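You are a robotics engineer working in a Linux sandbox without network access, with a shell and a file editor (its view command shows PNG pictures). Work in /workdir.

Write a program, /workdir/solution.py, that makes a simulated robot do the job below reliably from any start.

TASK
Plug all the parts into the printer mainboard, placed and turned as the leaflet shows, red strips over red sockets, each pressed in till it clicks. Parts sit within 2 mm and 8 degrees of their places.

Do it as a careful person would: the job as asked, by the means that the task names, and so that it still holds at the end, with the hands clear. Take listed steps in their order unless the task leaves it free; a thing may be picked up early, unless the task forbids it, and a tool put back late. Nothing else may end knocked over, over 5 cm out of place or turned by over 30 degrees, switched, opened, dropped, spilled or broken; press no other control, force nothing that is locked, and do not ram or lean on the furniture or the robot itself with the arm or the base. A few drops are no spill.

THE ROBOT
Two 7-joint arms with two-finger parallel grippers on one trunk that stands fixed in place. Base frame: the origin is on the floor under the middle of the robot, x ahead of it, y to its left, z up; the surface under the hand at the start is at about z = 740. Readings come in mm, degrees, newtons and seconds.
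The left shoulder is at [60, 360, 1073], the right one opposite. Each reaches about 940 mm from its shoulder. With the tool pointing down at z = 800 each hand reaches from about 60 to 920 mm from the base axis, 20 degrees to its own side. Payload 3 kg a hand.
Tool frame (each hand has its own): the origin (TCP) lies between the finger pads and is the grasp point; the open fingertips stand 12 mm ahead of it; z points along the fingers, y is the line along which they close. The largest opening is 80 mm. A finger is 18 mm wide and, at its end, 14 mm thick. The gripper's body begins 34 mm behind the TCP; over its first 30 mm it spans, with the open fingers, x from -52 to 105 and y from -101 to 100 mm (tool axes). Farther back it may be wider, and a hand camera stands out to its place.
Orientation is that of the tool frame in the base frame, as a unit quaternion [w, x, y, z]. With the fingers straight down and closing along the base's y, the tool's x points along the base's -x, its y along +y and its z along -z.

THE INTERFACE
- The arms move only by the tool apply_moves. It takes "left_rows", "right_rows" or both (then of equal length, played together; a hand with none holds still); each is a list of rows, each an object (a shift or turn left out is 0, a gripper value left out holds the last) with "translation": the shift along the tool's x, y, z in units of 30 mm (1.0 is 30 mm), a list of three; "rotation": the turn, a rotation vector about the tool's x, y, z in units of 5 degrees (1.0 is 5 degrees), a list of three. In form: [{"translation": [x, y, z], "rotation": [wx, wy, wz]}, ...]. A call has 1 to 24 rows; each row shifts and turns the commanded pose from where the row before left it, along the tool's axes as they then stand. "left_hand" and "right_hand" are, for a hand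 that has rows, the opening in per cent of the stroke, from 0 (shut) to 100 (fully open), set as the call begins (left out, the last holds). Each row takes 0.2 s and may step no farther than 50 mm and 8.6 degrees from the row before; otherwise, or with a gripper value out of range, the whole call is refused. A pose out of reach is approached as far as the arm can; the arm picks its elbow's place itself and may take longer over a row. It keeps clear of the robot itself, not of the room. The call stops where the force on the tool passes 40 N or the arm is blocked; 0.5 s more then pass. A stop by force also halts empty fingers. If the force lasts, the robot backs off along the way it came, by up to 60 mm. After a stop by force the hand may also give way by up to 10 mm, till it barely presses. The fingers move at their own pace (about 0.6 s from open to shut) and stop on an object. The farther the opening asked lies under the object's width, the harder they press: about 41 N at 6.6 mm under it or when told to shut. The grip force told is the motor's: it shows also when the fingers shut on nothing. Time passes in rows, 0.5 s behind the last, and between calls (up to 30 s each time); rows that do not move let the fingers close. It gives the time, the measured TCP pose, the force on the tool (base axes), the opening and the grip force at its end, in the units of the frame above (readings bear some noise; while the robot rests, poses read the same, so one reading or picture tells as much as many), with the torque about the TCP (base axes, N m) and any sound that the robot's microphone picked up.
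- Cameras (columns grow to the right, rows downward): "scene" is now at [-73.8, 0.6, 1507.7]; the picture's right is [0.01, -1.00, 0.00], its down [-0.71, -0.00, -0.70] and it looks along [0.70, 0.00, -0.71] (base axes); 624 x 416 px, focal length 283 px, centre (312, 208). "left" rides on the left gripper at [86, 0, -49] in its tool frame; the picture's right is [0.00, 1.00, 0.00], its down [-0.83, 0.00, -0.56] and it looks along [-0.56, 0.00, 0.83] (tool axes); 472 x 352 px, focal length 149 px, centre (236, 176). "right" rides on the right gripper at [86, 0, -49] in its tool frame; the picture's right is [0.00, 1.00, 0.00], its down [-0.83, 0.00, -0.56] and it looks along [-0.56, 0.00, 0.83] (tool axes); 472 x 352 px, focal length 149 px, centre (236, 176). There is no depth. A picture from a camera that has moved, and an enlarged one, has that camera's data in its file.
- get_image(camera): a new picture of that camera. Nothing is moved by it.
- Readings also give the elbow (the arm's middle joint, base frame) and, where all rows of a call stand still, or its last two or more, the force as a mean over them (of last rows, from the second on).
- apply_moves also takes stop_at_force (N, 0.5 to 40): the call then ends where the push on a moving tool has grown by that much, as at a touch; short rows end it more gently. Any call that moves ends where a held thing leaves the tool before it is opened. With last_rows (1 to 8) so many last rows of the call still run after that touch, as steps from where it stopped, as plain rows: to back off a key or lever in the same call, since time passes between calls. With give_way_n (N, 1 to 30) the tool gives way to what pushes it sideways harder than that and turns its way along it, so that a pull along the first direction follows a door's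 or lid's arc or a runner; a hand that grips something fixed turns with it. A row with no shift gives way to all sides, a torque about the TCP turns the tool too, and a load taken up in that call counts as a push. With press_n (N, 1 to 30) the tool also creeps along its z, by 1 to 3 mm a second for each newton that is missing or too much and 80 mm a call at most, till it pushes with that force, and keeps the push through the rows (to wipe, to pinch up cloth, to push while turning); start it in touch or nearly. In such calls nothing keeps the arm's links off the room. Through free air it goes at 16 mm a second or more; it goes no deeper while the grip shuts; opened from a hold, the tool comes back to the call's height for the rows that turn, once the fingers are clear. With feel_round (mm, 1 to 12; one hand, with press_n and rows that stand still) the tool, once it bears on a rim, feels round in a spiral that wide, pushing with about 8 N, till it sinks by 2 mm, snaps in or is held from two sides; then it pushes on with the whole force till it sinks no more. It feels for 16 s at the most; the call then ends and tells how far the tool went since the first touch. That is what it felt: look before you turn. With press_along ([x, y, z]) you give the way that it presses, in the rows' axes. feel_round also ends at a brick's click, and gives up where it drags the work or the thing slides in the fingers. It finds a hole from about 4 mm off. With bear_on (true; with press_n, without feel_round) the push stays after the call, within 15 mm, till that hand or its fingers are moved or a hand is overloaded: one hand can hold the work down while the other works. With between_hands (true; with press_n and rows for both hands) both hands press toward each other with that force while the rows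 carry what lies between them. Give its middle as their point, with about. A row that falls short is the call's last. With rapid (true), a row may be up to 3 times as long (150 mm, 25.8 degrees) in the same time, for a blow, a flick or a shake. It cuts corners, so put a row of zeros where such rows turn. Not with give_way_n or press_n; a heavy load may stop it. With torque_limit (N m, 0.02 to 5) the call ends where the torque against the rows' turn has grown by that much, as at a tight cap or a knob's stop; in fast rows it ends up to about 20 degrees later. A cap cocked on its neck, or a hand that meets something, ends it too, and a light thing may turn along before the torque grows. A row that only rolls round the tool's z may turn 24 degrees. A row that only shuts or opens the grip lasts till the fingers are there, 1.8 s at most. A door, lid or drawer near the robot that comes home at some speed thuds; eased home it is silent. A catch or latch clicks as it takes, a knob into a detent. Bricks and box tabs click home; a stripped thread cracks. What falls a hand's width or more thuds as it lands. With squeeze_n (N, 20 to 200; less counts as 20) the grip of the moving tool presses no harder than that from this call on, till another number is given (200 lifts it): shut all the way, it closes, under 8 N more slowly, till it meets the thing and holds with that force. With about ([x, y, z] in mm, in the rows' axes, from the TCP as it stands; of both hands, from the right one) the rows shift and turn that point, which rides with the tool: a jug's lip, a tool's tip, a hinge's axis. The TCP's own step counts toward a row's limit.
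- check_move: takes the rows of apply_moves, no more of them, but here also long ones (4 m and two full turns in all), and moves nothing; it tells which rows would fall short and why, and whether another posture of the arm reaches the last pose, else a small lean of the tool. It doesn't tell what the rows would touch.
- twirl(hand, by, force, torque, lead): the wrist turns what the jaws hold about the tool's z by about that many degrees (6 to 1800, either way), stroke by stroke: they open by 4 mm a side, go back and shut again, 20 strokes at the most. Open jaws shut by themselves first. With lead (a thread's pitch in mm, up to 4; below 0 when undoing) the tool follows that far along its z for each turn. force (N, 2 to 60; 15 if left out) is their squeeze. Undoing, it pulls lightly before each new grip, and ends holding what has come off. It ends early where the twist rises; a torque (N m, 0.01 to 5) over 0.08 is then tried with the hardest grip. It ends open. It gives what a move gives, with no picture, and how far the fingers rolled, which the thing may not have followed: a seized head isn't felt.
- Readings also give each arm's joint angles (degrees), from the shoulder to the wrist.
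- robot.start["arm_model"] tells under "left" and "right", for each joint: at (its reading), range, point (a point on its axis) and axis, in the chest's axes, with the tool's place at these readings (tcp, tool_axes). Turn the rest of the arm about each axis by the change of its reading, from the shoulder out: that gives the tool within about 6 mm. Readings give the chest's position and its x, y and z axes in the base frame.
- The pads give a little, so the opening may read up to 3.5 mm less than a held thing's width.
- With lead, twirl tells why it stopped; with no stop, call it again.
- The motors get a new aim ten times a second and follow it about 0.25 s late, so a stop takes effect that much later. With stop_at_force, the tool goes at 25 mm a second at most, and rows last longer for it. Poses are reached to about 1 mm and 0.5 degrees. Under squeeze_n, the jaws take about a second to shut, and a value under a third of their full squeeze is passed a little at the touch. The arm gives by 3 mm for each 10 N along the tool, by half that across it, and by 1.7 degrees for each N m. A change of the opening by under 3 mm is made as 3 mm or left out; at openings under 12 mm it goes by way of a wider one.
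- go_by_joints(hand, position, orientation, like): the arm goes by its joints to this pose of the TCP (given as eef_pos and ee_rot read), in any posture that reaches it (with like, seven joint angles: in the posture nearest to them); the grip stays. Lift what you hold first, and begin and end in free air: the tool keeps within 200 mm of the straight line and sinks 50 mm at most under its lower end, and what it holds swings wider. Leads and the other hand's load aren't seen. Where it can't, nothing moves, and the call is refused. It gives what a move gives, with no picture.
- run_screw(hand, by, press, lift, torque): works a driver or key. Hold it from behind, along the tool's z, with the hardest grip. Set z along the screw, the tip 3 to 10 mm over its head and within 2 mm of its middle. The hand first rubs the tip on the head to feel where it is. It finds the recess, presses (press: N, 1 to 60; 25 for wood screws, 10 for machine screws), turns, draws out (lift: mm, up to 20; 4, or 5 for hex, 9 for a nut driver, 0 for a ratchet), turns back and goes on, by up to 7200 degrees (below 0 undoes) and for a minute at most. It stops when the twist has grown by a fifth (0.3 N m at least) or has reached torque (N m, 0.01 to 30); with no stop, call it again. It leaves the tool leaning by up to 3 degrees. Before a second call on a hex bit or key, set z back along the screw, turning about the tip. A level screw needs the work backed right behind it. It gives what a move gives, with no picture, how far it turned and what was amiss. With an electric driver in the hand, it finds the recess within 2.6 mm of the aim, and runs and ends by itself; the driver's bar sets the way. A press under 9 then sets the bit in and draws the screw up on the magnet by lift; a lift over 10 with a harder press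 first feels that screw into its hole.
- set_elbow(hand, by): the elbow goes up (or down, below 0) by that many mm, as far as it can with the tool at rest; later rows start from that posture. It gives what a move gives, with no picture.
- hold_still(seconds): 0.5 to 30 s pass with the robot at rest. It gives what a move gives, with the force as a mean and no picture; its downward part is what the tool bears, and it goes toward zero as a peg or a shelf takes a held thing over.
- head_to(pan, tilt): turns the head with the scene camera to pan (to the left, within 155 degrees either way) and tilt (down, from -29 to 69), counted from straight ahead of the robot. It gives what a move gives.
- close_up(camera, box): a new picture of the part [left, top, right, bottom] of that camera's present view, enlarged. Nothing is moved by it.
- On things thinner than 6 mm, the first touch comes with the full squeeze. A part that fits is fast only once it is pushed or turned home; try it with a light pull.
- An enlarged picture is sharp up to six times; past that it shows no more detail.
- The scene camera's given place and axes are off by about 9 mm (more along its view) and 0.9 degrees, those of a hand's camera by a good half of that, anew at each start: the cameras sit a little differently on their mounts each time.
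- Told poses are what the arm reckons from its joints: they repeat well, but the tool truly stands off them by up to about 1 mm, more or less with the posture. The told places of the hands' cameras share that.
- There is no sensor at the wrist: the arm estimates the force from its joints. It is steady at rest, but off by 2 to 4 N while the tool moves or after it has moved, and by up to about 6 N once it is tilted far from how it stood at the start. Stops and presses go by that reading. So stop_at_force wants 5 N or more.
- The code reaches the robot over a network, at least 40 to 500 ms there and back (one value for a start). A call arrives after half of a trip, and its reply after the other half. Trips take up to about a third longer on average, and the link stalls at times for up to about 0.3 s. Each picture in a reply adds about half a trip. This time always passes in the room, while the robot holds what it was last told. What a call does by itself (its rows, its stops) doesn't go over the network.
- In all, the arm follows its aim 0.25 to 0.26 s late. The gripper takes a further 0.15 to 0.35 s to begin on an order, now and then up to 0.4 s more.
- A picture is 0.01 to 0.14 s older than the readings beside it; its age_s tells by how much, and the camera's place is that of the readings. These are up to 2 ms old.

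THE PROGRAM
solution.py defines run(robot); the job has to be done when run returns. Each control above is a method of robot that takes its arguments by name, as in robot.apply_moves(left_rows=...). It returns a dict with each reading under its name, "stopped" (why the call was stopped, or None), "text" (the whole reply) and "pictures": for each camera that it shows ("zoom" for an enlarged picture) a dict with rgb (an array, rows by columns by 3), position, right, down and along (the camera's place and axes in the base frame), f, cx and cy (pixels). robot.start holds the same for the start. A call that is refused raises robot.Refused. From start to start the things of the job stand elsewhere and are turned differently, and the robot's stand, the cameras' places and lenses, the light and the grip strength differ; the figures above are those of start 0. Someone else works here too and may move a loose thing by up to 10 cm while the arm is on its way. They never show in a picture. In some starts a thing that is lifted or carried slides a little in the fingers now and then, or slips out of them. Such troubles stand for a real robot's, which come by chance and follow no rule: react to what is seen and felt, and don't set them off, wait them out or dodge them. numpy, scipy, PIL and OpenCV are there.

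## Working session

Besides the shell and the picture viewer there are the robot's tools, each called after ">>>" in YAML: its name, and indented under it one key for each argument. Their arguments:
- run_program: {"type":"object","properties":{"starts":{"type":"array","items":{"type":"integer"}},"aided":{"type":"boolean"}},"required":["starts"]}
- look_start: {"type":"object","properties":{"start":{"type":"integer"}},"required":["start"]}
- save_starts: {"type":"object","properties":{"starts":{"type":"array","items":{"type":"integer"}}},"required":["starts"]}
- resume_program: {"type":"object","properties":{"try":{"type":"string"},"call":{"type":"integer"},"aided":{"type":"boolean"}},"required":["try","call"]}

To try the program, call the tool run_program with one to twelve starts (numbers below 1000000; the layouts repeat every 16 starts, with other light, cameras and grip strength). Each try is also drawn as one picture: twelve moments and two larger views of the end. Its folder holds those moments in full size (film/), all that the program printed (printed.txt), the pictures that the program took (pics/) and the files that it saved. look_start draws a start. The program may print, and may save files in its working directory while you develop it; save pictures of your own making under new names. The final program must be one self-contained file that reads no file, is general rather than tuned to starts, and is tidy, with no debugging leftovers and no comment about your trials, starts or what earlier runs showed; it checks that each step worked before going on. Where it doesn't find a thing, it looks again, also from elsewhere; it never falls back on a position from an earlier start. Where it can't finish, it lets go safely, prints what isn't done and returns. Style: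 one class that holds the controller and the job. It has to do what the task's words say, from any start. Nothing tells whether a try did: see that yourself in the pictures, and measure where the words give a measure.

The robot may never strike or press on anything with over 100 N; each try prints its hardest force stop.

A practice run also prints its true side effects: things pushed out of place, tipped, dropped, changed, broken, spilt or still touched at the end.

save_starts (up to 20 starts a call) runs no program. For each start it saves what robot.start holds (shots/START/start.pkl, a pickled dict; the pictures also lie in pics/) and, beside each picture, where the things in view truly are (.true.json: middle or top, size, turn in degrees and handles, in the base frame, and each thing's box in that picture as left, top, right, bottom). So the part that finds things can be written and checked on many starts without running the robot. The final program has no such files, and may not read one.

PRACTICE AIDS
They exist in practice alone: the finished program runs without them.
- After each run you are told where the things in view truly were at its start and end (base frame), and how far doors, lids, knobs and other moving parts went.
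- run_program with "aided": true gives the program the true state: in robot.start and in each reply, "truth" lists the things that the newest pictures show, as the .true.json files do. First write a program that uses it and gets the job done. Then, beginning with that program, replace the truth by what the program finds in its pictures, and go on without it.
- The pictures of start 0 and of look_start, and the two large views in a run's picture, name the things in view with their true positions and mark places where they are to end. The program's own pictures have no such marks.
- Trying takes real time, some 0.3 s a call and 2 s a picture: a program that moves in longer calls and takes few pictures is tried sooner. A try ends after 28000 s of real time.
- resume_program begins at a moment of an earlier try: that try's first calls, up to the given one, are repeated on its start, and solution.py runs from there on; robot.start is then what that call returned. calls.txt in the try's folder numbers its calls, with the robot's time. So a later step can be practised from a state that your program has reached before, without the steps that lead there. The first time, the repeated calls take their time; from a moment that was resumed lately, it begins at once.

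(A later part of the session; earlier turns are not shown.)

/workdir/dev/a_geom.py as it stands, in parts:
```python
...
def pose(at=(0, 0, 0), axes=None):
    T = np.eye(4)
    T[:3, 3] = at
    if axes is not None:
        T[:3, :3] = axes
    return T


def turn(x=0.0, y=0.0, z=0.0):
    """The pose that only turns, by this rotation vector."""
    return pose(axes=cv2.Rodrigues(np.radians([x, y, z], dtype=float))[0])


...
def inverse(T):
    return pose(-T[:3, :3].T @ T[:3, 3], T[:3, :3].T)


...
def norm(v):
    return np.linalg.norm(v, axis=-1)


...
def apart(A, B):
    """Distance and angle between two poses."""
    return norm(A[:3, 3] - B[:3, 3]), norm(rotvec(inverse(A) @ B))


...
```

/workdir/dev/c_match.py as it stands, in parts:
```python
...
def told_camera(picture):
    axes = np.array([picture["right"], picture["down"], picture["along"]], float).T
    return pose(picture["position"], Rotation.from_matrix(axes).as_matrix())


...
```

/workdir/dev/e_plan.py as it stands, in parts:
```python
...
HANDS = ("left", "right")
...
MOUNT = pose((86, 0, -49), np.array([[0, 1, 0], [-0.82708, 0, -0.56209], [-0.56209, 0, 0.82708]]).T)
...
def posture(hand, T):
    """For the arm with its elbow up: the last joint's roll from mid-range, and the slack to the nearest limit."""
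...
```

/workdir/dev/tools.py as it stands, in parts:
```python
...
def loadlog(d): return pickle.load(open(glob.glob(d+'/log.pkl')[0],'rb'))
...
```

```bash
cd /workdir/dev; python3 - <<'E'
from tools import *
from e_plan import *
import glob
L=loadlog('../runs/012_start45')
for h in HANDS:
    am=L[0][2]['arm_model'][h]
    print(h,am['range'],am['at']); print(np.array(am['point']).T,'\n',np.array(am['axis']).T, am['tcp'])
def tool(o,h):
    w,x,y,z=o[h+'_ee_rot']; return pose(o[h+'_eef_pos'],Rotation.from_quat([x,y,z,w]).as_matrix())
for k in (664,672,678):
    for h in HANDS: print(k,h,posture(h,tool(L[k-1][2],h)))
# tracking errors over all runs
for s in (44,45,46,47):
    L=loadlog('../runs/012_start%d'%s); aim={h:tool(L[0][2],h) for h in HANDS}; Q={h:[] for h in HANDS}
    for k,(n,a,o) in enumerate(L[1:],2):
        if n!='apply_moves': continue
        for h in HANDS:
            for r in a.get(h+'_rows',[]): aim[h]=aim[h]@pose(np.array(r['translation'])*30,turn(*np.array(r['rotation'])*5)[:3,:3])
            if o['stopped'] and h+'_rows' in a: aim[h]=tool(o,h)
            Q[h].append(o[h+'_joint angles'])
            d=apart(aim[h],tool(o,h))
            if d[0]>5 and h+'_rows' in a and np.linalg.norm(o[h+'_wrist_force'])<6: print(s,k,h,np.round(d,1),o[h+'_joint angles'],np.round(posture(h,aim[h]),0))
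    for h in HANDS: print(s,h,np.min(Q[h],0),np.max(Q[h],0))
E
```

```text
left [[-164.0, 164.0], [-99.0, 99.0], [-164.0, 164.0], [6.0, 174.0], [-164.0, 164.0], [-33.0, 179.0], [-209.0, 119.0]] [19.68, -10.89, 5.33, 132.77, 1.18, 58.06, 24.3]
[[ 60.   60.    3.8  77.2 413.3 413.3 493.5]
 [360.  360.  380.1 345.7 192.1 192.1 155.9]
 [  0.    0.  310.3 325.8 192.8 192.8  85.8]] 
 [[ 0.    0.34  0.18  0.42 -0.77  0.41 -0.  ]
 [ 0.    0.94 -0.06  0.91  0.35  0.91  0.  ]
 [-1.    0.   -0.98  0.02  0.53  0.    1.  ]] [493.5, 155.9, -14.2]
right [[-164.0, 164.0], [-99.0, 99.0], [-164.0, 164.0], [6.0, 174.0], [-164.0, 164.0], [-33.0, 179.0], [-209.0, 119.0]] [9.7, -9.63, 5.13, 138.73, 1.13, 50.78, 13.97]
[[  60.    60.     7.9   86.5  425.5  425.5  511.1]
 [-360.  -360.  -368.9 -348.  -261.4 -261.4 -240. ]
 [   0.     0.   311.5  325.3  146.9  146.9   40.1]] 
 [[ 0.   -0.17 -0.17 -0.25  0.75 -0.24  0.  ]
 [ 0.    0.99 -0.03  0.97  0.19  0.97  0.  ]
 [ 1.    0.    0.99 -0.01 -0.63  0.   -1.  ]] [511.2, -239.9, -59.9]
664 left (np.float64(-144.4945855646023), np.float64(15.333166978253686))
664 right (np.float64(-130.06586108773033), np.float64(14.97698929674537))
672 left (np.float64(-143.7957577340695), np.float64(15.235063991569298))
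672 right (np.float64(-129.99666854489595), np.float64(14.911252631683233))
678 left (np.float64(-147.90155479987712), np.float64(15.027696095880174))
678 right (np.float64(-126.7924936983234), np.float64(15.310820755467415))
44 547 right [5.  0.4] [-79.6, 15.5, 60.5, 134.9, -21.8, 39.6, 27.3] [57. 23.]
44 955 right [5.1 0.4] [-39.3, 8.1, 20.7, 135.6, -5.1, 36.9, 15.6] [57. 23.]
44 1003 right [5.1 0.4] [-40.0, 8.1, 21.3, 135.7, -5.0, 36.6, 15.0] [56. 22.]
44 1004 right [5.1 0.4] [-40.0, 8.1, 21.3, 135.7, -5.0, 36.6, 15.0] [56. 22.]
44 1012 left [5.1 0.8] [-124.3, -83.8, 104.1, 45.5, 83.3, 106.9, 19.0] [-78.   8.]
44 1022 right [5.4 0.5] [-38.9, 8.0, 20.3, 135.8, -4.7, 36.5, 14.7] [56. 22.]
44 1025 left [5.1 0.9] [-122.4, -83.4, 103.4, 49.5, 84.8, 106.3, 21.2] [-81.  12.]
44 1032 right [5.6 0.3] [-39.5, 8.3, 20.9, 135.4, -5.1, 37.0, 15.2] [56. 22.]
44 1039 right [5.4 0.3] [-39.5, 8.2, 20.9, 135.5, -5.0, 37.1, 15.1] [56. 22.]
44 1040 right [5.4 0.3] [-39.5, 8.2, 20.9, 135.5, -5.0, 37.1, 15.1] [56. 22.]
44 1045 right [5.  0.5] [-39.6, 8.1, 20.9, 135.8, -4.7, 36.6, 14.6] [56. 22.]
44 1048 left [5.2 0.7] [-122.1, -82.5, 105.0, 50.6, 83.3, 105.6, 21.9] [-82.  14.]
44 1052 right [5.4 0.5] [-39.5, 8.1, 20.9, 135.7, -4.7, 36.6, 14.6] [56. 22.]
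44 1053 right [5.4 0.5] [-39.5, 8.1, 20.9, 135.7, -4.7, 36.6, 14.6] [56. 22.]
44 1054 left [5.2 0.8] [-117.1, -80.0, 87.3, 129.6, 81.1, 85.5, -36.7] [-56.  23.]
44 1058 right [5.4 0.4] [-39.6, 8.0, 21.0, 135.7, -5.2, 36.6, 15.2] [56. 22.]
44 1065 right [5.4 0.4] [-39.6, 8.0, 21.0, 135.8, -5.1, 36.6, 15.2] [56. 22.]
44 1066 right [5.4 0.4] [-39.6, 8.0, 21.0, 135.8, -5.1, 36.6, 15.2] [56. 22.]
44 1071 right [5.2 0.5] [-41.9, 8.4, 23.3, 135.5, -5.8, 37.0, 15.5] [56. 22.]
44 1078 right [5.3 0.5] [-41.9, 8.4, 23.3, 135.5, -5.8, 37.1, 15.5] [56. 22.]
44 1079 right [5.3 0.5] [-41.9, 8.4, 23.3, 135.5, -5.8, 37.1, 15.5] [56. 22.]
44 1084 right [5.4 0.5] [-45.5, 8.6, 26.8, 135.6, -6.6, 36.7, 15.9] [56. 22.]
44 1091 right [5.3 0.5] [-45.4, 8.5, 26.7, 135.6, -6.5, 36.7, 15.9] [56. 22.]
44 1092 right [5.3 0.6] [-45.4, 8.5, 26.7, 135.6, -6.5, 36.7, 15.9] [56. 22.]
44 1097 right [5.4 0.3] [-41.4, 8.3, 22.7, 135.5, -5.4, 36.9, 15.3] [56. 22.]
44 1104 right [5.5 0.2] [-41.4, 8.3, 22.7, 135.5, -5.3, 36.9, 15.3] [56. 22.]
44 1105 right [5.5 0.2] [-41.4, 8.3, 22.7, 135.5, -5.3, 36.9, 15.3] [56. 22.]
44 1110 right [5.3 0.5] [-42.6, 8.3, 23.8, 135.6, -5.5, 36.8, 15.1] [56. 22.]
44 1117 right [5.5 0.5] [-42.5, 8.3, 23.9, 135.6, -5.5, 36.8, 15.1] [56. 22.]
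44 1118 right [5.5 0.5] [-42.5, 8.3, 23.9, 135.6, -5.5, 36.8, 15.1] [56. 22.]
44 1123 right [5.6 0.5] [-45.9, 8.6, 27.2, 135.5, -6.7, 37.0, 16.0] [56. 22.]
44 1130 right [5.7 0.5] [-45.8, 8.6, 27.2, 135.5, -6.6, 37.0, 16.0] [56. 22.]
44 1131 right [5.8 0.5] [-45.8, 8.6, 27.2, 135.5, -6.6, 37.0, 16.0] [56. 22.]
44 1146 right [5.8 0.6] [-46.2, 8.5, 27.4, 135.6, -6.7, 36.7, 16.1] [56. 22.]
44 1153 right [5.9 0.6] [-46.1, 8.5, 27.4, 135.7, -6.6, 36.6, 16.1] [56. 22.]
44 1154 right [5.9 0.6] [-46.1, 8.5, 27.4, 135.7, -6.6, 36.6, 16.1] [56. 22.]
44 1159 right [5.2 0.2] [-44.0, 8.5, 25.2, 135.5, -5.8, 37.0, 15.6] [56. 22.]
44 1166 right [5.4 0.2] [-43.9, 8.5, 25.3, 135.5, -5.8, 37.0, 15.6] [56. 22.]
44 1167 right [5.4 0.2] [-43.9, 8.5, 25.3, 135.5, -5.8, 37.0, 15.6] [56. 22.]
44 1172 right [5.4 0.6] [-44.1, 8.4, 25.4, 135.5, -6.1, 36.9, 15.6] [56. 22.]
44 1179 right [5.5 0.6] [-44.1, 8.4, 25.4, 135.5, -6.1, 36.9, 15.5] [56. 22.]
44 1180 right [5.5 0.6] [-44.1, 8.4, 25.4, 135.5, -6.1, 36.9, 15.5] [56. 22.]
44 1181 left [5.3 0.9] [-117.1, -78.3, 87.7, 129.5, 80.0, 84.3, -36.2] [-56.  23.]
44 1185 right [5.3 0.5] [-48.2, 8.8, 29.5, 135.6, -7.3, 36.8, 16.5] [56. 22.]
44 1192 right [5.2 0.5] [-48.2, 8.8, 29.5, 135.6, -7.3, 36.8, 16.5] [56. 22.]
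44 1193 right [5.2 0.5] [-48.2, 8.8, 29.5, 135.6, -7.3, 36.8, 16.5] [56. 22.]
44 1194 left [5.9 1. ] [-117.1, -79.7, 87.3, 129.6, 80.9, 85.4, -36.6] [-56.  23.]
44 1198 right [5.2 0.3] [-45.3, 8.4, 26.6, 135.7, -6.1, 36.8, 15.8] [56. 22.]
44 1201 left [5.2 1.1] [-119.1, -81.7, 104.5, 56.8, 84.8, 103.8, 25.2] [-86.  23.]
44 1206 right [5.5 0.4] [-45.3, 8.5, 26.6, 135.6, -6.1, 36.7, 15.8] [56. 22.]
44 1207 right [5.5 0.4] [-45.3, 8.5, 26.6, 135.6, -6.1, 36.7, 15.8] [56. 22.]
44 1208 left [5.2 1. ] [-117.1, -79.5, 87.3, 129.6, 80.7, 85.3, -36.3] [-56.  23.]
44 1212 right [5.7 0.4] [-45.1, 8.5, 26.5, 135.5, -6.6, 37.0, 16.1] [56. 22.]
44 1219 right [5.7 0.5] [-45.1, 8.6, 26.5, 135.5, -6.6, 37.0, 16.1] [56. 22.]
44 1220 right [5.7 0.5] [-45.1, 8.6, 26.5, 135.5, -6.6, 37.0, 16.1] [56. 22.]
44 1221 left [5.6 0.7] [-117.2, -78.9, 87.6, 129.5, 80.2, 84.9, -36.6] [-56.  23.]
44 1225 right [5.3 0.6] [-49.4, 8.8, 30.6, 135.6, -7.5, 36.8, 16.5] [56. 22.]
44 1232 right [5.5 0.6] [-49.3, 8.9, 30.6, 135.6, -7.5, 36.8, 16.6] [56. 22.]
44 1233 right [5.5 0.6] [-49.3, 8.9, 30.6, 135.6, -7.5, 36.8, 16.6] [56. 22.]
44 1234 left [5.5 1. ] [-117.0, -78.9, 87.6, 129.6, 80.2, 84.6, -36.2] [-56.  23.]
44 1238 right [5.6 0.6] [-46.4, 8.6, 27.7, 135.5, -6.5, 36.9, 15.8] [56. 22.]
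44 1245 right [5.7 0.6] [-46.4, 8.6, 27.7, 135.5, -6.5, 36.9, 15.8] [56. 22.]
44 1246 right [5.7 0.6] [-46.4, 8.6, 27.7, 135.5, -6.5, 36.9, 15.8] [56. 22.]
44 1247 left [5.6 1.1] [-116.9, -80.4, 87.1, 129.7, 81.2, 85.8, -36.3] [-56.  23.]
44 1251 right [6.2 0.5] [-46.3, 8.6, 27.7, 135.5, -7.3, 36.9, 16.7] [56. 22.]
44 1258 left [6.2 1. ] [-117.0, -79.6, 87.4, 129.8, 81.0, 85.1, -36.5] [-56.  23.]
44 left [-130.9  -85.5 -111.9   42.6  -48.9   20.9 -147.5] [114.3  83.8 141.2 140.  103.9 107.3  57.9]
44 right [ -81.3  -28.7  -16.6   46.6 -101.3   -3.7 -137.3] [ 38.8  86.6  85.1 150.6  29.8  88.3 103.3]
45 668 left [12.3  1.3] [-43.4, 70.6, 84.7, 145.4, 56.2, -32.4, 119.0] [-143.   15.]
45 669 left [15.8  2.1] [-41.8, 71.1, 83.8, 143.9, 55.7, -32.4, 119.1] [-141.   14.]
45 670 left [18.2  3. ] [-41.6, 71.3, 83.6, 143.8, 55.4, -32.6, 119.2] [-139.   13.]
45 671 left [20.9  3.8] [-41.6, 71.3, 83.6, 143.8, 55.4, -32.6, 119.2] [-137.   13.]
45 672 left [34.2  4.7] [-40.1, 72.4, 82.6, 142.7, 54.2, -33.2, 119.5] [-134.   12.]
45 674 left [34.3  4.6] [-39.8, 71.8, 82.6, 142.6, 54.7, -33.2, 119.4] [-134.   12.]
45 675 left [34.3  4.6] [-39.8, 71.8, 82.6, 142.6, 54.7, -33.2, 119.4] [-134.   12.]
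45 676 left [34.3  4.6] [-39.8, 71.8, 82.6, 142.6, 54.7, -33.2, 119.4] [-134.   12.]
45 677 left [34.3  4.6] [-39.8, 71.8, 82.6, 142.6, 54.7, -33.2, 119.4] [-134.   12.]
45 678 left [34.7  4.6] [-46.8, 66.7, 87.4, 147.1, 60.5, -30.0, 117.9] [-137.   12.]
45 681 left [49.2  5.2] [-80.0, 17.1, 60.8, 134.3, -23.8, 40.0, 28.1] [-61.  15.]
45 682 left [49.1  5.1] [-80.0, 17.1, 60.8, 134.3, -23.8, 40.0, 28.2] [-61.  15.]
45 683 left [48.6  4.9] [-81.3, 15.9, 61.9, 135.4, -22.4, 39.0, 27.7] [-61.  14.]
45 685 left [37.1  5.1] [-49.5, -30.3, 61.4, 135.9, 31.7, 51.2, -7.2] [-76.  26.]
45 689 left [23.9  5.2] [-106.6, -47.5, 131.9, 96.9, 40.3, 65.1, -7.6] [-65.  38.]
45 691 left [15.6  5.2] [-113.5, -44.2, 123.6, 77.8, 36.8, 68.9, 1.5] [-73.  44.]
45 693 left [27.   5.1] [-117.3, -42.3, 124.3, 112.5, 43.6, 60.5, -12.3] [-64.  28.]
45 695 left [49.3  5.3] [-122.5, -31.0, 104.2, 133.2, 43.2, 47.5, -18.8] [-61.  14.]
45 700 left [35.1  5.1] [-72.0, -23.5, 108.5, 144.8, 119.7, 46.3, 110.3] [-133.   12.]
45 702 left [35.1  5.1] [-74.9, -27.9, 112.6, 142.7, 122.7, 48.1, 111.1] [-131.   12.]
45 703 left [35.4  5.2] [-75.4, -28.4, 113.0, 142.5, 122.9, 48.5, 111.1] [-131.   12.]
45 704 left [35.   5.1] [-75.1, -28.5, 113.0, 142.3, 122.7, 47.9, 111.5] [-131.   11.]
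45 705 left [34.7  5.1] [-75.5, -28.6, 113.2, 142.5, 123.1, 48.7, 111.0] [-131.   12.]
45 706 left [34.6  5.1] [-77.8, -32.4, 116.5, 140.0, 125.4, 50.0, 112.0] [-130.   11.]
45 708 left [34.5  5. ] [-77.6, -32.5, 116.4, 139.9, 125.0, 49.4, 112.3] [-130.   11.]
45 709 left [34.5  5. ] [-77.6, -32.5, 116.4, 139.9, 125.0, 49.4, 112.3] [-130.   11.]
45 712 left [35.1  5.1] [-71.9, -24.3, 108.6, 144.7, 119.8, 46.1, 110.7] [-133.   11.]
45 715 left [29.1  4.6] [-85.3, -51.2, 110.3, 123.0, 77.8, 63.9, -37.2] [-36.  11.]
45 716 left [26.   5.1] [-88.9, -56.6, 116.2, 117.0, 66.8, 54.6, -102.0] [ 8. 12.]
45 719 left [25.7  5. ] [-90.1, -58.7, 118.2, 116.3, 69.3, 53.6, -103.1] [8. 9.]
45 722 left [26.1  5. ] [-90.5, -58.6, 118.6, 116.3, 69.8, 53.4, -103.6] [8. 9.]
45 723 left [25.6  4.9] [-90.5, -59.1, 118.7, 115.9, 69.5, 53.4, -103.2] [8. 9.]
45 724 left [26.1  5.1] [-90.5, -58.9, 118.7, 116.2, 69.6, 53.3, -103.7] [8. 9.]
45 725 left [26.5  5.1] [-90.8, -58.8, 118.9, 116.2, 70.1, 53.2, -103.8] [8. 9.]
45 726 left [26.2  5.1] [-90.8, -58.9, 119.0, 116.2, 70.2, 53.1, -103.8] [8. 9.]
45 727 left [26.3  5.1] [-90.9, -59.0, 119.2, 116.1, 70.3, 53.0, -103.9] [8. 9.]
45 728 left [26.9  5.1] [-91.0, -59.0, 119.2, 116.0, 70.4, 53.0, -103.9] [8. 9.]
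45 737 left [25.4  5.2] [-91.3, -59.3, 119.9, 115.9, 71.0, 52.5, -104.2] [8. 8.]
45 738 left [25.7  5.2] [-91.3, -59.3, 119.8, 115.9, 71.0, 52.6, -104.2] [8. 8.]
45 739 left [25.7  5.2] [-91.3, -59.3, 119.8, 115.9, 71.0, 52.6, -104.2] [8. 8.]
45 740 left [25.6  5.2] [-88.4, -55.9, 115.3, 117.5, 67.0, 55.0, -102.5] [ 9. 12.]
45 743 left [25.9  5. ] [-110.5, -58.8, 116.2, 115.2, 68.6, 55.9, -125.9] [33.  9.]
45 745 left [24.6  5. ] [-111.8, -60.4, 118.4, 114.5, 70.4, 54.5, -126.5] [33.  7.]
45 746 left [24.7  4.9] [-112.1, -60.5, 118.6, 114.2, 70.4, 54.5, -126.6] [33.  7.]
45 747 left [24.2  4.8] [-113.4, -62.2, 120.7, 113.3, 72.2, 53.3, -127.2] [33.  6.]
45 749 left [24.2  4.9] [-113.4, -62.2, 120.7, 113.3, 72.2, 53.3, -127.2] [33.  6.]
45 750 left [24.2  4.9] [-113.4, -62.2, 120.7, 113.3, 72.2, 53.3, -127.2] [33.  6.]
45 751 left [24.4  4.8] [-113.0, -61.6, 120.0, 113.6, 71.6, 53.7, -127.0] [33.  6.]
45 752 left [25.3  4.9] [-109.8, -57.6, 115.0, 115.6, 67.1, 56.5, -125.3] [33. 11.]
45 754 left [26.   5.3] [-88.4, -58.0, 117.4, 113.7, 67.8, 55.0, -99.1] [ 6. 13.]
45 757 left [26.7  4.9] [-88.9, -60.7, 119.2, 112.5, 68.4, 53.6, -97.8] [ 2. 12.]
45 760 left [26.2  4.9] [-89.6, -60.3, 119.8, 112.7, 69.7, 53.2, -99.0] [ 4. 11.]
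45 761 left [26.   4.9] [-90.2, -60.5, 120.0, 112.2, 69.5, 53.7, -99.0] [ 5. 11.]
45 762 left [26.5  5.2] [-89.9, -60.4, 120.0, 112.6, 69.7, 53.3, -99.5] [ 5. 11.]
45 763 left [26.   4.9] [-89.8, -60.4, 120.0, 112.5, 69.7, 53.3, -98.9] [ 4. 11.]
45 764 left [25.9  4.9] [-89.9, -60.6, 120.1, 112.4, 69.9, 53.2, -98.9] [ 4. 11.]
45 765 left [26.1  4.9] [-90.1, -60.7, 120.3, 112.3, 70.0, 53.2, -99.0] [ 4. 11.]
45 766 left [27.1  4.9] [-90.1, -60.7, 120.3, 112.3, 70.0, 53.2, -99.0] [ 4. 10.]
45 777 left [25.8  5.2] [-90.0, -60.3, 120.4, 112.7, 70.7, 52.5, -99.5] [5. 9.]
45 778 left [26.1  5.3] [-89.7, -60.0, 119.7, 112.6, 69.3, 53.5, -99.2] [ 4. 11.]
45 779 left [26.1  5.3] [-89.7, -60.0, 119.7, 112.6, 69.3, 53.5, -99.2] [ 4. 11.]
45 782 left [26.3  5.2] [-88.8, -61.9, 119.0, 111.5, 66.6, 54.2, -96.1] [-0. 14.]
45 783 left [25.8  4.9] [-89.2, -62.1, 119.2, 111.1, 66.5, 54.7, -95.6] [-0. 15.]
45 784 left [25.9  5.2] [-89.1, -62.3, 119.1, 111.1, 66.1, 54.7, -95.8] [-0. 15.]
45 785 left [26.1  5.2] [-88.9, -62.0, 119.2, 111.6, 66.8, 54.0, -96.3] [-0. 14.]
45 786 left [25.9  5.2] [-89.0, -62.1, 119.3, 111.5, 66.9, 53.9, -96.3] [-0. 14.]
45 787 left [26.6  5.2] [-89.1, -62.2, 119.4, 111.4, 67.0, 53.9, -96.4] [-0. 14.]
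45 788 left [26.9  5.2] [-89.2, -62.3, 119.5, 111.4, 67.0, 53.8, -96.4] [-0. 14.]
45 796 left [25.8  5.1] [-89.1, -63.2, 119.6, 111.2, 68.5, 53.9, -96.9] [-1. 13.]
45 797 left [26.   5.1] [-89.0, -63.1, 119.5, 111.2, 68.5, 53.9, -96.9] [-1. 13.]
45 798 left [26.   5.1] [-89.0, -63.1, 119.5, 111.2, 68.5, 53.9, -96.9] [-1. 13.]
45 799 left [26.2  5.1] [-86.6, -59.9, 115.6, 112.7, 64.9, 56.4, -95.6] [-0. 16.]
45 802 left [32.3  5. ] [-99.9, -69.9, 106.3, 128.4, 81.7, 63.6, 43.3] [-152.    2.]
45 803 left [32.3  5.1] [-99.8, -69.9, 106.3, 128.4, 81.7, 63.5, 43.1] [-152.    2.]
45 805 left [32.1  5.4] [-101.3, -71.1, 109.1, 127.6, 83.9, 62.0, 42.5] [-153.   -1.]
45 806 left [32.2  5.2] [-101.5, -71.2, 109.2, 127.3, 83.9, 62.0, 43.0] [-153.   -1.]
45 807 left [32.5  5.1] [-101.5, -71.1, 109.2, 127.5, 84.0, 62.0, 42.8] [-153.   -1.]
45 808 left [32.1  4.9] [-101.6, -71.2, 109.3, 127.3, 84.0, 62.0, 43.0] [-153.   -1.]
45 809 left [31.8  5.2] [-102.6, -73.1, 111.3, 126.4, 86.5, 61.5, 41.8] [-155.   -3.]
45 811 left [31.9  5.2] [-102.6, -73.1, 111.3, 126.4, 86.5, 61.5, 41.8] [-155.   -3.]
45 812 left [31.8  5.2] [-102.6, -73.1, 111.3, 126.4, 86.5, 61.5, 41.8] [-155.   -3.]
45 813 left [32.   5.2] [-102.2, -72.7, 110.6, 126.7, 85.8, 61.8, 42.0] [-154.   -2.]
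45 814 left [33.   5.3] [-98.7, -68.9, 103.8, 129.0, 79.5, 64.9, 43.8] [-150.    4.]
45 816 left [33.4  4.9] [-81.9, -41.7, 113.0, 135.3, 108.9, 68.0, -128.8] [94. 17.]
45 817 left [34.7  5. ] [-81.3, -41.7, 113.1, 135.5, 110.5, 68.1, -132.9] [100.  18.]
45 829 left [33.8  4.8] [-81.1, -41.7, 113.1, 135.5, 110.7, 67.9, -132.9] [100.  18.]
45 830 left [33.8  4.8] [-81.1, -41.7, 113.1, 135.5, 110.7, 67.9, -132.9] [100.  18.]
45 831 left [33.6  4.8] [-78.3, -37.6, 106.6, 138.9, 105.4, 68.6, -133.0] [97. 18.]
45 832 left [48.8  5.1] [-116.8, -61.6, 92.7, 130.3, 69.4, 70.3, -32.9] [-61.  14.]
45 870 left [26.2  5. ] [-95.4, -67.9, 117.9, 87.3, 45.5, 78.5, -75.5] [-6. 53.]
45 872 left [26.7  4.9] [-94.8, -68.6, 118.8, 89.4, 46.4, 75.9, -77.0] [-5. 50.]
45 873 left [26.8  5.2] [-95.3, -69.1, 119.0, 88.5, 45.9, 76.5, -77.2] [-5. 51.]
45 874 left [26.2  5.1] [-95.3, -69.1, 119.1, 88.6, 46.1, 76.5, -76.8] [-6. 50.]
45 875 left [26.9  4.8] [-94.9, -69.0, 118.8, 89.2, 46.1, 76.0, -76.7] [-5. 50.]
45 876 left [26.5  4.9] [-94.8, -70.1, 120.0, 90.4, 47.1, 73.8, -77.6] [-5. 48.]
45 878 left [26.4  5.1] [-95.1, -70.0, 120.1, 90.1, 47.0, 74.2, -77.7] [-5. 48.]
45 879 left [26.4  5.1] [-95.1, -70.0, 120.1, 90.1, 47.1, 74.2, -77.7] [-5. 48.]
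45 880 left [26.7  5. ] [-94.9, -69.6, 119.7, 90.3, 46.7, 74.6, -77.8] [-5. 48.]
45 881 left [26.4  5. ] [-95.3, -67.0, 117.3, 86.4, 44.0, 79.7, -76.2] [-5. 54.]
< truncated lines 188-250 >
...1.  14.]
45 1053 left [33.   5.1] [-70.3, -42.2, 100.3, 138.3, 100.2, 66.5, -124.7] [82. 10.]
45 1055 left [33.1  4.7] [-72.3, -43.7, 104.0, 136.7, 102.8, 66.0, -124.8] [84. 10.]
45 1056 left [33.4  5. ] [-72.7, -44.0, 104.1, 136.5, 102.1, 66.3, -125.3] [84. 10.]
45 1057 left [33.8  4.9] [-72.7, -43.8, 104.2, 136.7, 102.7, 66.3, -125.3] [84. 10.]
45 1058 left [33.3  4.7] [-72.5, -44.0, 104.2, 136.5, 102.4, 65.9, -124.9] [83. 10.]
45 1059 left [33.4  5. ] [-74.4, -45.8, 107.5, 134.9, 104.7, 65.8, -125.5] [86. 10.]
45 1061 left [33.4  5. ] [-74.5, -45.8, 107.5, 134.8, 104.7, 65.8, -125.4] [86. 10.]
45 1062 left [33.4  5. ] [-74.5, -45.8, 107.5, 134.8, 104.7, 65.8, -125.4] [86. 10.]
45 1065 left [33.3  5.2] [-70.9, -42.2, 100.7, 137.9, 99.4, 66.7, -125.1] [82. 11.]
45 1068 left [27.6  5. ] [-81.9, -71.1, 108.6, 102.5, 69.8, 68.7, -87.0] [-6. 25.]
45 1071 left [27.6  5. ] [-82.8, -72.7, 110.1, 101.5, 70.2, 67.6, -86.5] [-7. 25.]
45 1074 left [28.5  5. ] [-83.8, -67.3, 113.1, 107.1, 80.7, 62.8, -96.2] [ 8. 10.]
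45 1075 left [28.  5.] [-83.9, -67.6, 113.4, 106.9, 80.9, 62.6, -96.3] [ 8. 10.]
45 1076 left [28.1  4.9] [-83.9, -67.5, 113.4, 107.1, 81.0, 62.6, -96.4] [ 8. 10.]
45 1077 left [28.   4.9] [-84.0, -67.6, 113.5, 107.0, 81.1, 62.5, -96.4] [ 8. 10.]
45 1078 left [28.   4.9] [-84.1, -67.7, 113.7, 106.9, 81.2, 62.4, -96.5] [ 8. 10.]
45 1079 left [28.   4.9] [-84.2, -67.9, 113.8, 106.8, 81.3, 62.3, -96.5] [ 8. 10.]
45 1080 left [28.   4.9] [-84.3, -67.9, 113.9, 106.7, 81.4, 62.3, -96.5] [ 8. 10.]
45 1081 left [29.1  5. ] [-84.3, -67.9, 113.9, 106.7, 81.4, 62.2, -96.6] [ 8. 10.]
45 1093 left [27.9  4.9] [-83.5, -68.2, 113.4, 107.8, 83.7, 61.6, -97.9] [10.  8.]
45 1094 left [27.7  4.9] [-83.4, -67.9, 112.5, 107.1, 81.4, 63.3, -96.3] [ 8. 11.]
45 1095 left [27.7  4.9] [-83.4, -67.9, 112.5, 107.1, 81.4, 63.3, -96.3] [ 8. 11.]
45 1098 left [27.8  4.7] [-83.2, -67.9, 112.5, 107.8, 81.8, 62.7, -96.9] [ 9. 10.]
45 1099 left [27.4  5. ] [-83.6, -67.9, 112.8, 107.4, 81.6, 63.1, -97.3] [ 9. 10.]
45 1100 left [27.7  5. ] [-83.4, -67.7, 112.8, 107.9, 82.2, 62.6, -97.8] [9. 9.]
45 1101 left [27.8  5.1] [-83.4, -67.8, 112.9, 107.9, 82.2, 62.6, -97.8] [ 9. 10.]
45 1102 left [27.8  4.6] [-83.4, -68.1, 112.9, 107.6, 81.9, 62.6, -96.9] [ 9. 10.]
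45 1103 left [27.6  4.7] [-83.5, -68.2, 113.0, 107.6, 82.0, 62.5, -97.0] [ 9. 10.]
45 1104 left [27.5  4.7] [-83.6, -68.3, 113.2, 107.5, 82.1, 62.4, -97.0] [ 9. 10.]
45 1105 left [27.5  4.7] [-83.7, -68.5, 113.4, 107.4, 82.3, 62.2, -97.1] [ 9. 10.]
45 1106 left [27.7  4.7] [-83.7, -68.6, 113.5, 107.4, 82.4, 62.2, -97.1] [9. 9.]
45 1107 left [28.7  4.7] [-83.8, -68.5, 113.5, 107.4, 82.5, 62.1, -97.2] [9. 9.]
45 1119 left [27.   4.9] [-83.8, -67.7, 113.9, 108.1, 83.8, 61.3, -98.5] [11.  8.]
45 1120 left [27.1  4.9] [-83.5, -67.3, 112.8, 107.8, 81.7, 62.6, -97.0] [ 9. 10.]
45 1121 left [27.   4.9] [-83.5, -67.3, 112.8, 107.8, 81.7, 62.6, -97.0] [ 9. 10.]
45 1124 left [27.1  4.6] [-83.0, -67.0, 112.7, 108.6, 82.6, 61.6, -98.3] [10.  8.]
45 1125 left [27.4  4.6] [-83.0, -66.8, 113.0, 109.0, 83.1, 61.4, -99.4] [12.  8.]
45 1126 left [27.6  5.2] [-83.4, -66.9, 112.9, 108.4, 82.3, 62.1, -99.4] [11.  9.]
45 1127 left [27.2  5.2] [-83.0, -67.0, 112.9, 108.7, 82.6, 61.5, -98.9] [10.  8.]
45 1128 left [27.1  5.2] [-83.2, -67.2, 113.1, 108.6, 82.8, 61.4, -99.0] [10.  8.]
45 1129 left [27.3  5.2] [-83.2, -67.3, 113.2, 108.5, 82.9, 61.3, -99.0] [10.  8.]
45 1130 left [27.1  5.2] [-83.3, -67.4, 113.4, 108.4, 83.1, 61.2, -99.1] [10.  8.]
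45 1131 left [27.1  5.2] [-83.4, -67.5, 113.5, 108.4, 83.2, 61.1, -99.1] [10.  7.]
45 1132 left [27.4  5.2] [-83.5, -67.6, 113.7, 108.3, 83.3, 61.0, -99.2] [10.  7.]
45 1133 left [27.   5.2] [-83.6, -67.7, 113.9, 108.3, 83.4, 60.9, -99.2] [10.  7.]
45 1134 left [27.6  5.2] [-83.6, -67.8, 114.0, 108.2, 83.5, 60.8, -99.3] [10.  7.]
45 1135 left [28.2  5.2] [-83.7, -67.8, 114.0, 108.2, 83.6, 60.8, -99.3] [10.  7.]
45 1146 left [26.4  5. ] [-83.7, -67.3, 114.4, 108.8, 84.9, 59.9, -100.3] [13.  6.]
45 1147 left [27.3  5. ] [-83.7, -67.2, 114.3, 108.8, 84.8, 60.0, -100.3] [13.  6.]
45 1148 left [27.3  5. ] [-83.7, -67.2, 114.3, 108.8, 84.8, 60.0, -100.3] [13.  6.]
45 1149 left [26.7  5. ] [-81.4, -63.8, 110.4, 111.2, 81.3, 62.0, -99.7] [12.  8.]
45 1150 left [48.2  5.1] [-116.7, -66.0, 91.5, 130.0, 72.2, 73.9, -33.8] [-61.  14.]
45 1170 left [32.7  5. ] [-69.7, -46.6, 99.1, 138.1, 101.8, 70.1, -123.3] [81. 10.]
45 1172 left [32.5  4.7] [-71.2, -47.9, 102.4, 136.6, 104.5, 69.1, -123.6] [83. 10.]
45 1173 left [32.2  4.8] [-71.3, -47.8, 102.5, 136.6, 104.3, 69.4, -124.1] [83. 10.]
45 1174 left [32.8  4.8] [-71.2, -48.0, 102.3, 136.6, 103.9, 69.2, -123.8] [82. 10.]
45 1175 left [32.3  5.1] [-71.5, -48.0, 102.5, 136.3, 103.6, 69.5, -123.4] [82. 10.]
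45 1176 left [32.7  4.7] [-72.8, -49.3, 105.7, 135.1, 106.9, 68.4, -123.9] [85.  9.]
45 1178 left [32.6  4.8] [-72.8, -49.3, 105.7, 135.1, 106.8, 68.5, -124.0] [85.  9.]
45 1179 left [32.7  4.9] [-72.8, -49.3, 105.7, 135.1, 106.8, 68.5, -124.0] [85.  9.]
45 1182 left [32.5  4.7] [-69.6, -46.1, 99.1, 138.3, 101.9, 69.5, -123.8] [81. 10.]
45 1185 left [26.5  4.8] [-81.4, -72.4, 107.4, 103.7, 74.9, 69.4, -89.6] [-3. 21.]
45 1188 left [26.3  4.9] [-82.0, -73.3, 109.2, 103.6, 76.8, 67.4, -90.3] [-3. 19.]
45 1191 left [26.1  4.7] [-82.1, -73.1, 109.4, 103.8, 77.2, 67.2, -90.7] [-2. 18.]
45 1192 left [26.3  4.5] [-82.4, -73.0, 109.6, 103.9, 77.1, 67.6, -91.0] [-1. 19.]
45 1193 left [26.6  4.7] [-82.4, -73.0, 109.6, 103.9, 77.1, 67.5, -91.5] [-1. 19.]
45 1194 left [26.7  4.9] [-82.3, -73.0, 109.7, 104.0, 77.2, 67.4, -91.5] [-1. 19.]
45 1195 left [27.   4.9] [-82.3, -73.1, 109.8, 104.0, 77.3, 67.3, -91.5] [-1. 18.]
45 1196 left [26.9  4.9] [-82.4, -73.2, 109.9, 103.9, 77.4, 67.2, -91.5] [-1. 18.]
45 1197 left [26.7  4.9] [-82.5, -73.3, 110.0, 103.9, 77.5, 67.1, -91.5] [-1. 18.]
45 1198 left [26.7  4.9] [-82.6, -73.4, 110.2, 103.8, 77.5, 67.0, -91.5] [-1. 18.]
45 1199 left [27.   4.9] [-82.7, -73.5, 110.3, 103.7, 77.6, 66.9, -91.5] [-1. 18.]
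45 1200 left [27.1  4.9] [-82.8, -73.5, 110.4, 103.6, 77.7, 66.9, -91.6] [-1. 18.]
45 1201 left [28.2  4.9] [-82.7, -73.5, 110.4, 103.7, 77.8, 66.7, -91.6] [-1. 18.]
45 1214 left [25.5  5.1] [-83.0, -73.7, 110.8, 103.0, 77.6, 66.4, -90.8] [-2. 17.]
45 1215 left [26.4  4.9] [-82.8, -73.6, 110.7, 103.3, 77.8, 66.1, -90.9] [-2. 17.]
45 1216 left [26.4  4.9] [-82.8, -73.6, 110.7, 103.3, 77.8, 66.1, -90.9] [-2. 17.]
45 1217 left [26.3  4.9] [-81.0, -71.4, 106.8, 104.5, 75.4, 69.2, -90.5] [-2. 20.]
45 1218 left [47.6  5. ] [-116.7, -69.9, 90.4, 129.8, 74.8, 77.3, -34.7] [-61.  14.]
45 1224 left [26.1  4.9] [-81.0, -71.0, 106.3, 104.5, 75.0, 70.3, -90.3] [-2. 22.]
45 1226 left [26.2  4.9] [-81.0, -71.0, 106.3, 104.5, 75.0, 70.3, -90.2] [-2. 22.]
45 1227 left [26.2  4.9] [-81.0, -71.0, 106.3, 104.5, 75.0, 70.3, -90.2] [-2. 22.]
45 1228 left [26.7  4.8] [-82.1, -72.7, 108.6, 103.5, 76.8, 68.1, -89.8] [-3. 20.]
45 1229 left [26.7  4.8] [-82.1, -72.8, 108.8, 103.4, 76.9, 68.0, -89.8] [-3. 19.]
45 1230 left [26.6  4.8] [-82.2, -72.9, 108.9, 103.4, 77.0, 67.9, -89.8] [-3. 19.]
45 1231 left [26.7  4.8] [-82.3, -73.0, 109.0, 103.3, 77.1, 67.8, -89.8] [-3. 19.]
45 1232 left [26.8  4.8] [-82.3, -73.1, 109.2, 103.3, 77.2, 67.7, -89.8] [-3. 19.]
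45 1233 left [26.8  4.8] [-82.4, -73.2, 109.3, 103.2, 77.3, 67.6, -89.8] [-3. 19.]
45 1234 left [26.2  4.8] [-82.5, -73.3, 109.5, 103.1, 77.4, 67.5, -89.8] [-3. 19.]
45 1235 left [27.   4.8] [-82.5, -73.3, 109.6, 103.1, 77.5, 67.4, -89.8] [-3. 19.]
45 1236 left [27.9  4.9] [-82.5, -73.3, 109.6, 103.2, 77.6, 67.3, -90.0] [-3. 19.]
45 1242 left [26.7  5.1] [-82.9, -73.7, 110.2, 102.5, 77.9, 66.9, -89.6] [-3. 18.]
45 1243 left [26.3  5.1] [-81.4, -70.7, 106.9, 103.5, 74.6, 69.4, -88.9] [-3. 21.]
45 1244 left [26.2  5.1] [-81.5, -70.7, 106.9, 103.5, 74.6, 69.4, -88.9] [-3. 21.]
45 1245 left [26.2  5.1] [-81.5, -70.7, 106.9, 103.5, 74.6, 69.4, -88.9] [-3. 21.]
45 1248 left [47.8  4.8] [-116.8, -69.3, 90.6, 129.8, 74.4, 76.8, -34.4] [-61.  14.]
45 left [-140.   -73.8  -28.4   47.   -74.7  -33.2 -146.1] [ 50.7  76.1 131.9 164.9 125.4  98.5 119.5]
45 right [-121.9  -29.6  -13.3   48.3  -82.3  -30.3 -169.6] [ 28.4  77.3 116.  152.4 124.3  92.   97.9]
46 638 right [5.  0.4] [26.5, 56.6, 20.3, 78.7, -21.9, 48.4, -36.2] [-2. 33.]
46 720 right [5.  0.5] [38.1, 49.7, 6.7, 86.9, -4.5, 45.7, -43.8] [-2. 32.]
46 779 right [5.5 0.5] [33.4, 11.6, -1.8, 138.7, 88.0, 38.3, -46.4] [-0. 24.]
46 780 right [5.4 0.5] [33.4, 11.6, -1.8, 138.7, 88.0, 38.3, -46.4] [-0. 24.]
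46 781 right [5.4 0.3] [33.2, 11.7, -1.8, 138.3, 88.7, 38.4, -46.4] [ 0. 24.]
46 783 right [5.6 0.2] [36.9, 14.4, -3.9, 136.5, 90.9, 37.8, -47.3] [-1. 23.]
46 784 right [5.3 0.3] [36.8, 14.5, -3.9, 136.3, 90.3, 38.0, -47.2] [-1. 23.]
46 787 right [5.5 0.7] [37.5, 17.3, -2.8, 134.5, 93.5, 36.9, -49.4] [-3. 22.]
46 789 right [5.5 0.6] [37.5, 17.3, -2.8, 134.5, 93.5, 36.9, -49.4] [-3. 22.]
46 790 right [5.5 0.6] [37.5, 17.3, -2.8, 134.5, 93.5, 36.9, -49.3] [-3. 22.]
46 793 right [5.1 0.7] [35.8, 11.3, -4.4, 138.5, 88.1, 38.6, -46.2] [ 0. 23.]
46 796 right [5.8 0.4] [54.4, 46.2, -12.4, 89.8, 12.9, 45.5, -52.6] [-0. 32.]
46 799 right [5.4 0.6] [51.5, 48.4, -9.6, 89.3, 15.4, 43.0, -55.8] [-5. 29.]
46 802 right [5.2 0.7] [51.1, 48.5, -9.2, 89.5, 15.8, 42.4, -56.3] [-5. 28.]
46 803 right [5.5 0.2] [51.4, 48.5, -9.4, 89.5, 15.7, 42.9, -55.6] [-5. 29.]
46 804 right [5.8 0.4] [51.3, 48.5, -9.3, 89.4, 15.6, 42.9, -56.0] [-5. 28.]
46 805 right [5.8 0.4] [52.8, 48.5, -11.1, 89.9, 17.4, 42.5, -57.1] [-5. 28.]
46 806 right [5.5 0.4] [52.8, 48.6, -11.0, 89.8, 17.4, 42.4, -57.1] [-5. 28.]
46 807 right [5.8 0.4] [52.7, 48.7, -11.0, 89.8, 17.4, 42.3, -57.1] [-5. 28.]
46 808 right [5.8 0.4] [52.7, 48.8, -11.0, 89.8, 17.5, 42.2, -57.1] [-5. 28.]
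46 821 right [6.5 0.5] [52.3, 49.4, -10.4, 89.9, 17.4, 40.9, -57.2] [-5. 26.]
46 822 right [5.6 0.5] [52.2, 49.5, -10.4, 89.7, 17.3, 40.9, -57.3] [-5. 26.]
46 823 right [5.6 0.5] [52.2, 49.5, -10.4, 89.7, 17.3, 40.9, -57.3] [-5. 26.]
46 824 right [5.9 0.5] [52.3, 44.8, -10.9, 91.6, 16.1, 43.7, -56.6] [-5. 29.]
46 883 right [5.2 0.5] [55.2, 12.8, -24.1, 137.8, 88.8, 41.8, -44.0] [ 3. 23.]
46 885 right [5.3 0.5] [55.6, 15.6, -22.8, 136.0, 90.6, 41.5, -44.7] [ 1. 22.]
46 886 right [5.1 0.3] [55.6, 15.5, -22.8, 136.1, 91.2, 41.2, -45.4] [ 1. 22.]
46 889 right [5.8 0.3] [55.8, 18.3, -21.4, 134.4, 93.9, 40.9, -46.7] [-0. 21.]
46 891 right [5.8 0.3] [55.8, 18.3, -21.4, 134.4, 93.9, 40.9, -46.6] [-0. 21.]
46 892 right [5.8 0.3] [55.8, 18.3, -21.4, 134.4, 93.9, 40.9, -46.6] [-0. 21.]
46 895 right [5.1 0.3] [54.6, 12.0, -23.3, 138.2, 87.7, 41.1, -43.7] [ 3. 23.]
46 898 right [5.5 0.4] [65.3, 42.8, -27.8, 102.1, 29.3, 42.1, -67.2] [-5. 25.]
46 901 right [5.6 0.3] [64.2, 45.3, -26.5, 101.2, 29.8, 40.2, -67.6] [-5. 23.]
46 904 right [5.4 0.4] [63.5, 44.7, -25.6, 102.7, 34.0, 37.6, -71.1] [-8. 19.]
46 905 right [5.2 0.2] [63.7, 44.7, -25.8, 102.7, 33.4, 38.0, -71.0] [-8. 19.]
46 906 right [5.1 0.3] [63.7, 44.8, -25.8, 102.6, 33.4, 38.0, -70.9] [-8. 19.]
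46 907 right [5.3 0.5] [63.4, 44.5, -25.4, 102.9, 33.8, 37.6, -71.4] [-8. 19.]
46 908 right [5.3 0.5] [63.3, 44.6, -25.3, 102.9, 33.9, 37.5, -71.5] [-8. 19.]
46 909 right [5.1 0.5] [63.2, 44.7, -25.3, 102.8, 33.9, 37.5, -71.5] [-8. 19.]
46 910 right [5.3 0.5] [63.1, 44.8, -25.2, 102.8, 33.9, 37.4, -71.6] [-8. 18.]
46 924 right [6.2 0.4] [61.9, 44.6, -23.9, 103.4, 34.7, 35.3, -72.2] [-9. 17.]
46 925 right [5.1 0.5] [62.6, 44.4, -24.7, 102.7, 33.1, 37.7, -70.7] [-8. 19.]
46 926 right [5.1 0.5] [62.6, 44.4, -24.7, 102.7, 33.1, 37.7, -70.8] [-8. 19.]
46 929 right [5.1 0.3] [32.8, 39.2, 4.3, 109.4, 80.2, 28.2, -125.4] [-78.  16.]
46 930 right [5.5 0.6] [32.8, 39.1, 4.3, 109.5, 79.8, 28.5, -125.5] [-79.  16.]
46 931 right [5.6 0.2] [33.0, 38.9, 4.2, 109.7, 79.8, 27.8, -125.6] [-78.  16.]
46 932 right [5.7 0.3] [32.7, 39.0, 4.3, 109.6, 79.7, 28.5, -125.4] [-78.  16.]
46 933 right [5.5 0.5] [32.7, 39.2, 4.3, 109.5, 79.8, 28.5, -125.5] [-78.  16.]
46 934 right [5.7 0.5] [32.6, 39.4, 4.4, 109.4, 79.9, 28.4, -125.7] [-79.  16.]
46 935 right [5.4 0.4] [32.6, 39.6, 4.4, 109.3, 80.0, 28.4, -125.9] [-79.  16.]
46 936 right [5.5 0.5] [32.6, 39.8, 4.5, 109.2, 80.2, 28.3, -126.1] [-79.  16.]
46 937 right [5.3 0.5] [32.5, 40.0, 4.5, 109.0, 80.3, 28.3, -126.2] [-79.  16.]
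46 938 right [5.3 0.5] [32.5, 40.2, 4.6, 108.9, 80.4, 28.2, -126.4] [-79.  16.]
46 939 right [5.3 0.5] [32.4, 40.4, 4.6, 108.8, 80.5, 28.2, -126.6] [-79.  16.]
46 940 right [5.1 0.5] [32.4, 40.7, 4.7, 108.6, 80.6, 28.1, -126.8] [-80.  16.]
46 941 right [5.1 0.5] [32.4, 40.7, 4.7, 108.6, 80.7, 28.2, -126.9] [-80.  16.]
46 953 right [5.8 0.3] [31.5, 40.8, 5.6, 108.7, 82.2, 27.8, -129.1] [-82.  16.]
46 954 right [6.1 0.3] [31.5, 41.0, 5.7, 108.5, 82.3, 27.7, -129.1] [-82.  16.]
46 955 right [6.1 0.3] [31.5, 41.0, 5.7, 108.5, 82.3, 27.7, -129.1] [-82.  16.]
46 956 right [5.3 0.3] [28.9, 31.0, 4.0, 117.0, 78.4, 31.2, -127.0] [-81.  19.]
46 left [-101.5  -13.9  -39.6   68.5  -74.9  -27.3 -180.3] [ 55.5  75.7  94.9 150.6 120.5  89.2  91.5]
46 right [ -75.1  -10.5  -56.7   55.5  -56.4   -3.4 -129.2] [ 65.3  76.2  75.4 146.7 121.3  90.6 118.5]
47 969 right [5.4 0.5] [32.6, 43.9, 12.6, 99.4, -11.5, 38.6, -39.6] [-4. 24.]
47 1322 left [5.3 0.3] [-116.9, -80.5, 87.2, 129.6, 81.0, 86.0, -36.5] [-57.  23.]
47 1327 left [5.2 0.3] [-116.8, -80.4, 87.2, 129.6, 80.9, 86.0, -36.5] [-57.  23.]
47 1328 left [5.2 0.3] [-116.8, -80.4, 87.2, 129.6, 80.9, 86.0, -36.5] [-57.  23.]
47 1340 left [5.3 0.3] [-117.0, -80.3, 87.3, 129.4, 80.6, 86.0, -36.2] [-57.  23.]
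47 1345 left [5.3 0.3] [-117.0, -80.2, 87.3, 129.4, 80.5, 86.0, -36.3] [-57.  23.]
47 1346 left [5.3 0.3] [-117.0, -80.2, 87.3, 129.4, 80.5, 86.0, -36.3] [-57.  23.]
47 1358 left [5.9 0.5] [-116.9, -79.9, 87.4, 129.6, 80.5, 85.6, -36.2] [-57.  23.]
47 1361 left [5.7 0.5] [-116.9, -79.8, 87.4, 129.6, 80.5, 85.6, -36.2] [-57.  23.]
47 1362 left [5.7 0.5] [-116.9, -79.8, 87.4, 129.6, 80.5, 85.6, -36.2] [-57.  23.]
47 1374 left [5.8 0.6] [-117.1, -80.0, 87.4, 129.4, 80.5, 86.0, -36.1] [-57.  23.]
47 1377 left [5.8 0.6] [-117.1, -80.0, 87.4, 129.4, 80.5, 85.9, -36.1] [-57.  23.]
47 1378 left [5.8 0.6] [-117.1, -80.0, 87.4, 129.4, 80.5, 85.9, -36.1] [-57.  23.]
47 1390 left [6.2 0.6] [-117.1, -80.1, 87.3, 129.5, 80.5, 86.1, -36.2] [-57.  23.]
47 1391 left [6.1 0.7] [-117.1, -80.1, 87.3, 129.5, 80.5, 86.1, -36.2] [-57.  23.]
47 1392 left [6.4 0.9] [-116.8, -80.2, 87.3, 129.5, 80.9, 85.6, -36.0] [-57.  23.]
47 1397 left [6.2 0.9] [-116.9, -80.1, 87.3, 129.4, 80.9, 85.5, -35.9] [-57.  23.]
47 1398 left [6.1 0.9] [-116.9, -80.1, 87.3, 129.4, 80.9, 85.5, -35.9] [-57.  23.]
47 1410 left [5.7 0.8] [-116.9, -80.0, 87.4, 129.3, 80.6, 85.5, -35.9] [-57.  23.]
47 left [-129.9  -83.6  -72.1   57.7  -73.4   -0.1 -205.9] [ 94.6  68.4 141.8 152.6 119.6 106.2  58. ]
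47 right [ -70.5  -18.6  -26.9   51.1  -66.7   -4.4 -158.5] [ 35.7  74.4  76.  155.  120.8  89.1  98.9]
```

```bash
cd /workdir/dev
python3 - <<'E' | head -30
from tools import *
from e_plan import *
L=loadlog('../runs/012_start46'); D=[];P=[]
print([k for k in L[3][2].keys()], L[3][0])
for k in range(2,len(L)):
    if L[k][0]=='close_up' and L[k-1][0]=='apply_moves':
        h=L[k][1]['camera']; p=L[k][2]['pictures']['zoom']; T=told_camera(p)@inverse(MOUNT)
        D.append(T[:3,3]-L[k-1][2][h+'_eef_pos']); P.append(p.get('age_s',0))
D=np.array(D); print(len(D),D.mean(0),D.std(0),np.percentile(norm(D),[50,90,99,100]),np.percentile(P,[0,50,100])); print(p['position'],p['right'],list(p))
E
```

```text
['stopped', 'text', '1.68 times; it has an f, cx and cy of its own', 'pictures'] close_up
193 [-0.5  -0.64 -0.09] [0.21 0.24 0.57] [0.99 1.38 1.63 1.92] [0.02 0.04 0.06]
[560.  105.4 871.2] [ 1.   -0.01 -0.01] ['position', 'right', 'down', 'along', 'f', 'cx', 'cy', 'age_s', 'rgb']
```

```bash
cd /workdir/dev; python3 - <<'E' | head -30
from tools import *
from e_plan import *
for s in (45,46):
  L=loadlog('../runs/012_start%d'%s); G={}
  for k in range(2,len(L)-1):
    if L[k][0]=='close_up' and L[k-1][0]=='apply_moves':
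        h=L[k][1]['camera']; p=L[k][2]['pictures']['zoom']; T=told_camera(p)@inverse(MOUNT); a=L[k-1][1]
        if h+'_rows' not in a: continue
        rows=a[h+'_rows']; fast=np.max([norm(r['translation'])*30 for r in rows[-3:]])
        d=T[:3,3]-L[k-1][2][h+'_eef_pos']
        G.setdefault((h,fast>12),[]).append(np.r_[d,T[:3,:3].T@d])
  for key in sorted(G): print(s,key,len(G[key]),np.mean(G[key],0),np.std(G[key],0))
E
```

```text
45 ('left', np.False_) 48 [-0.7   0.11  0.17  0.6  -0.22 -0.1 ] [0.42 0.44 0.19 0.46 0.52 0.2 ]
45 ('left', np.True_) 68 [-0.73  0.11  0.2   0.67 -0.21 -0.11] [0.45 0.39 0.22 0.5  0.43 0.21]
45 ('right', np.False_) 38 [-1.21 -0.2  -0.8   0.51  0.66  0.7 ] [0.19 0.21 0.2  0.63 0.77 0.29]
45 ('right', np.True_) 65 [-1.17 -0.24 -0.77  0.53  0.46  0.76] [0.23 0.17 0.2  0.5  0.85 0.29]
46 ('left', np.False_) 38 [-0.39 -0.51  0.46 -0.24 -0.35 -0.39] [0.14 0.17 0.14 0.46 0.29 0.28]
46 ('left', np.True_) 61 [-0.38 -0.46  0.42 -0.13 -0.28 -0.35] [0.14 0.18 0.17 0.48 0.33 0.24]
46 ('right', np.False_) 34 [-0.66 -0.79 -0.69  0.48 -0.02  0.52] [0.16 0.16 0.13 0.66 0.73 0.39]
46 ('right', np.True_) 51 [-0.63 -0.84 -0.65  0.61  0.06  0.54] [0.2  0.18 0.18 0.54 0.72 0.38]
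```

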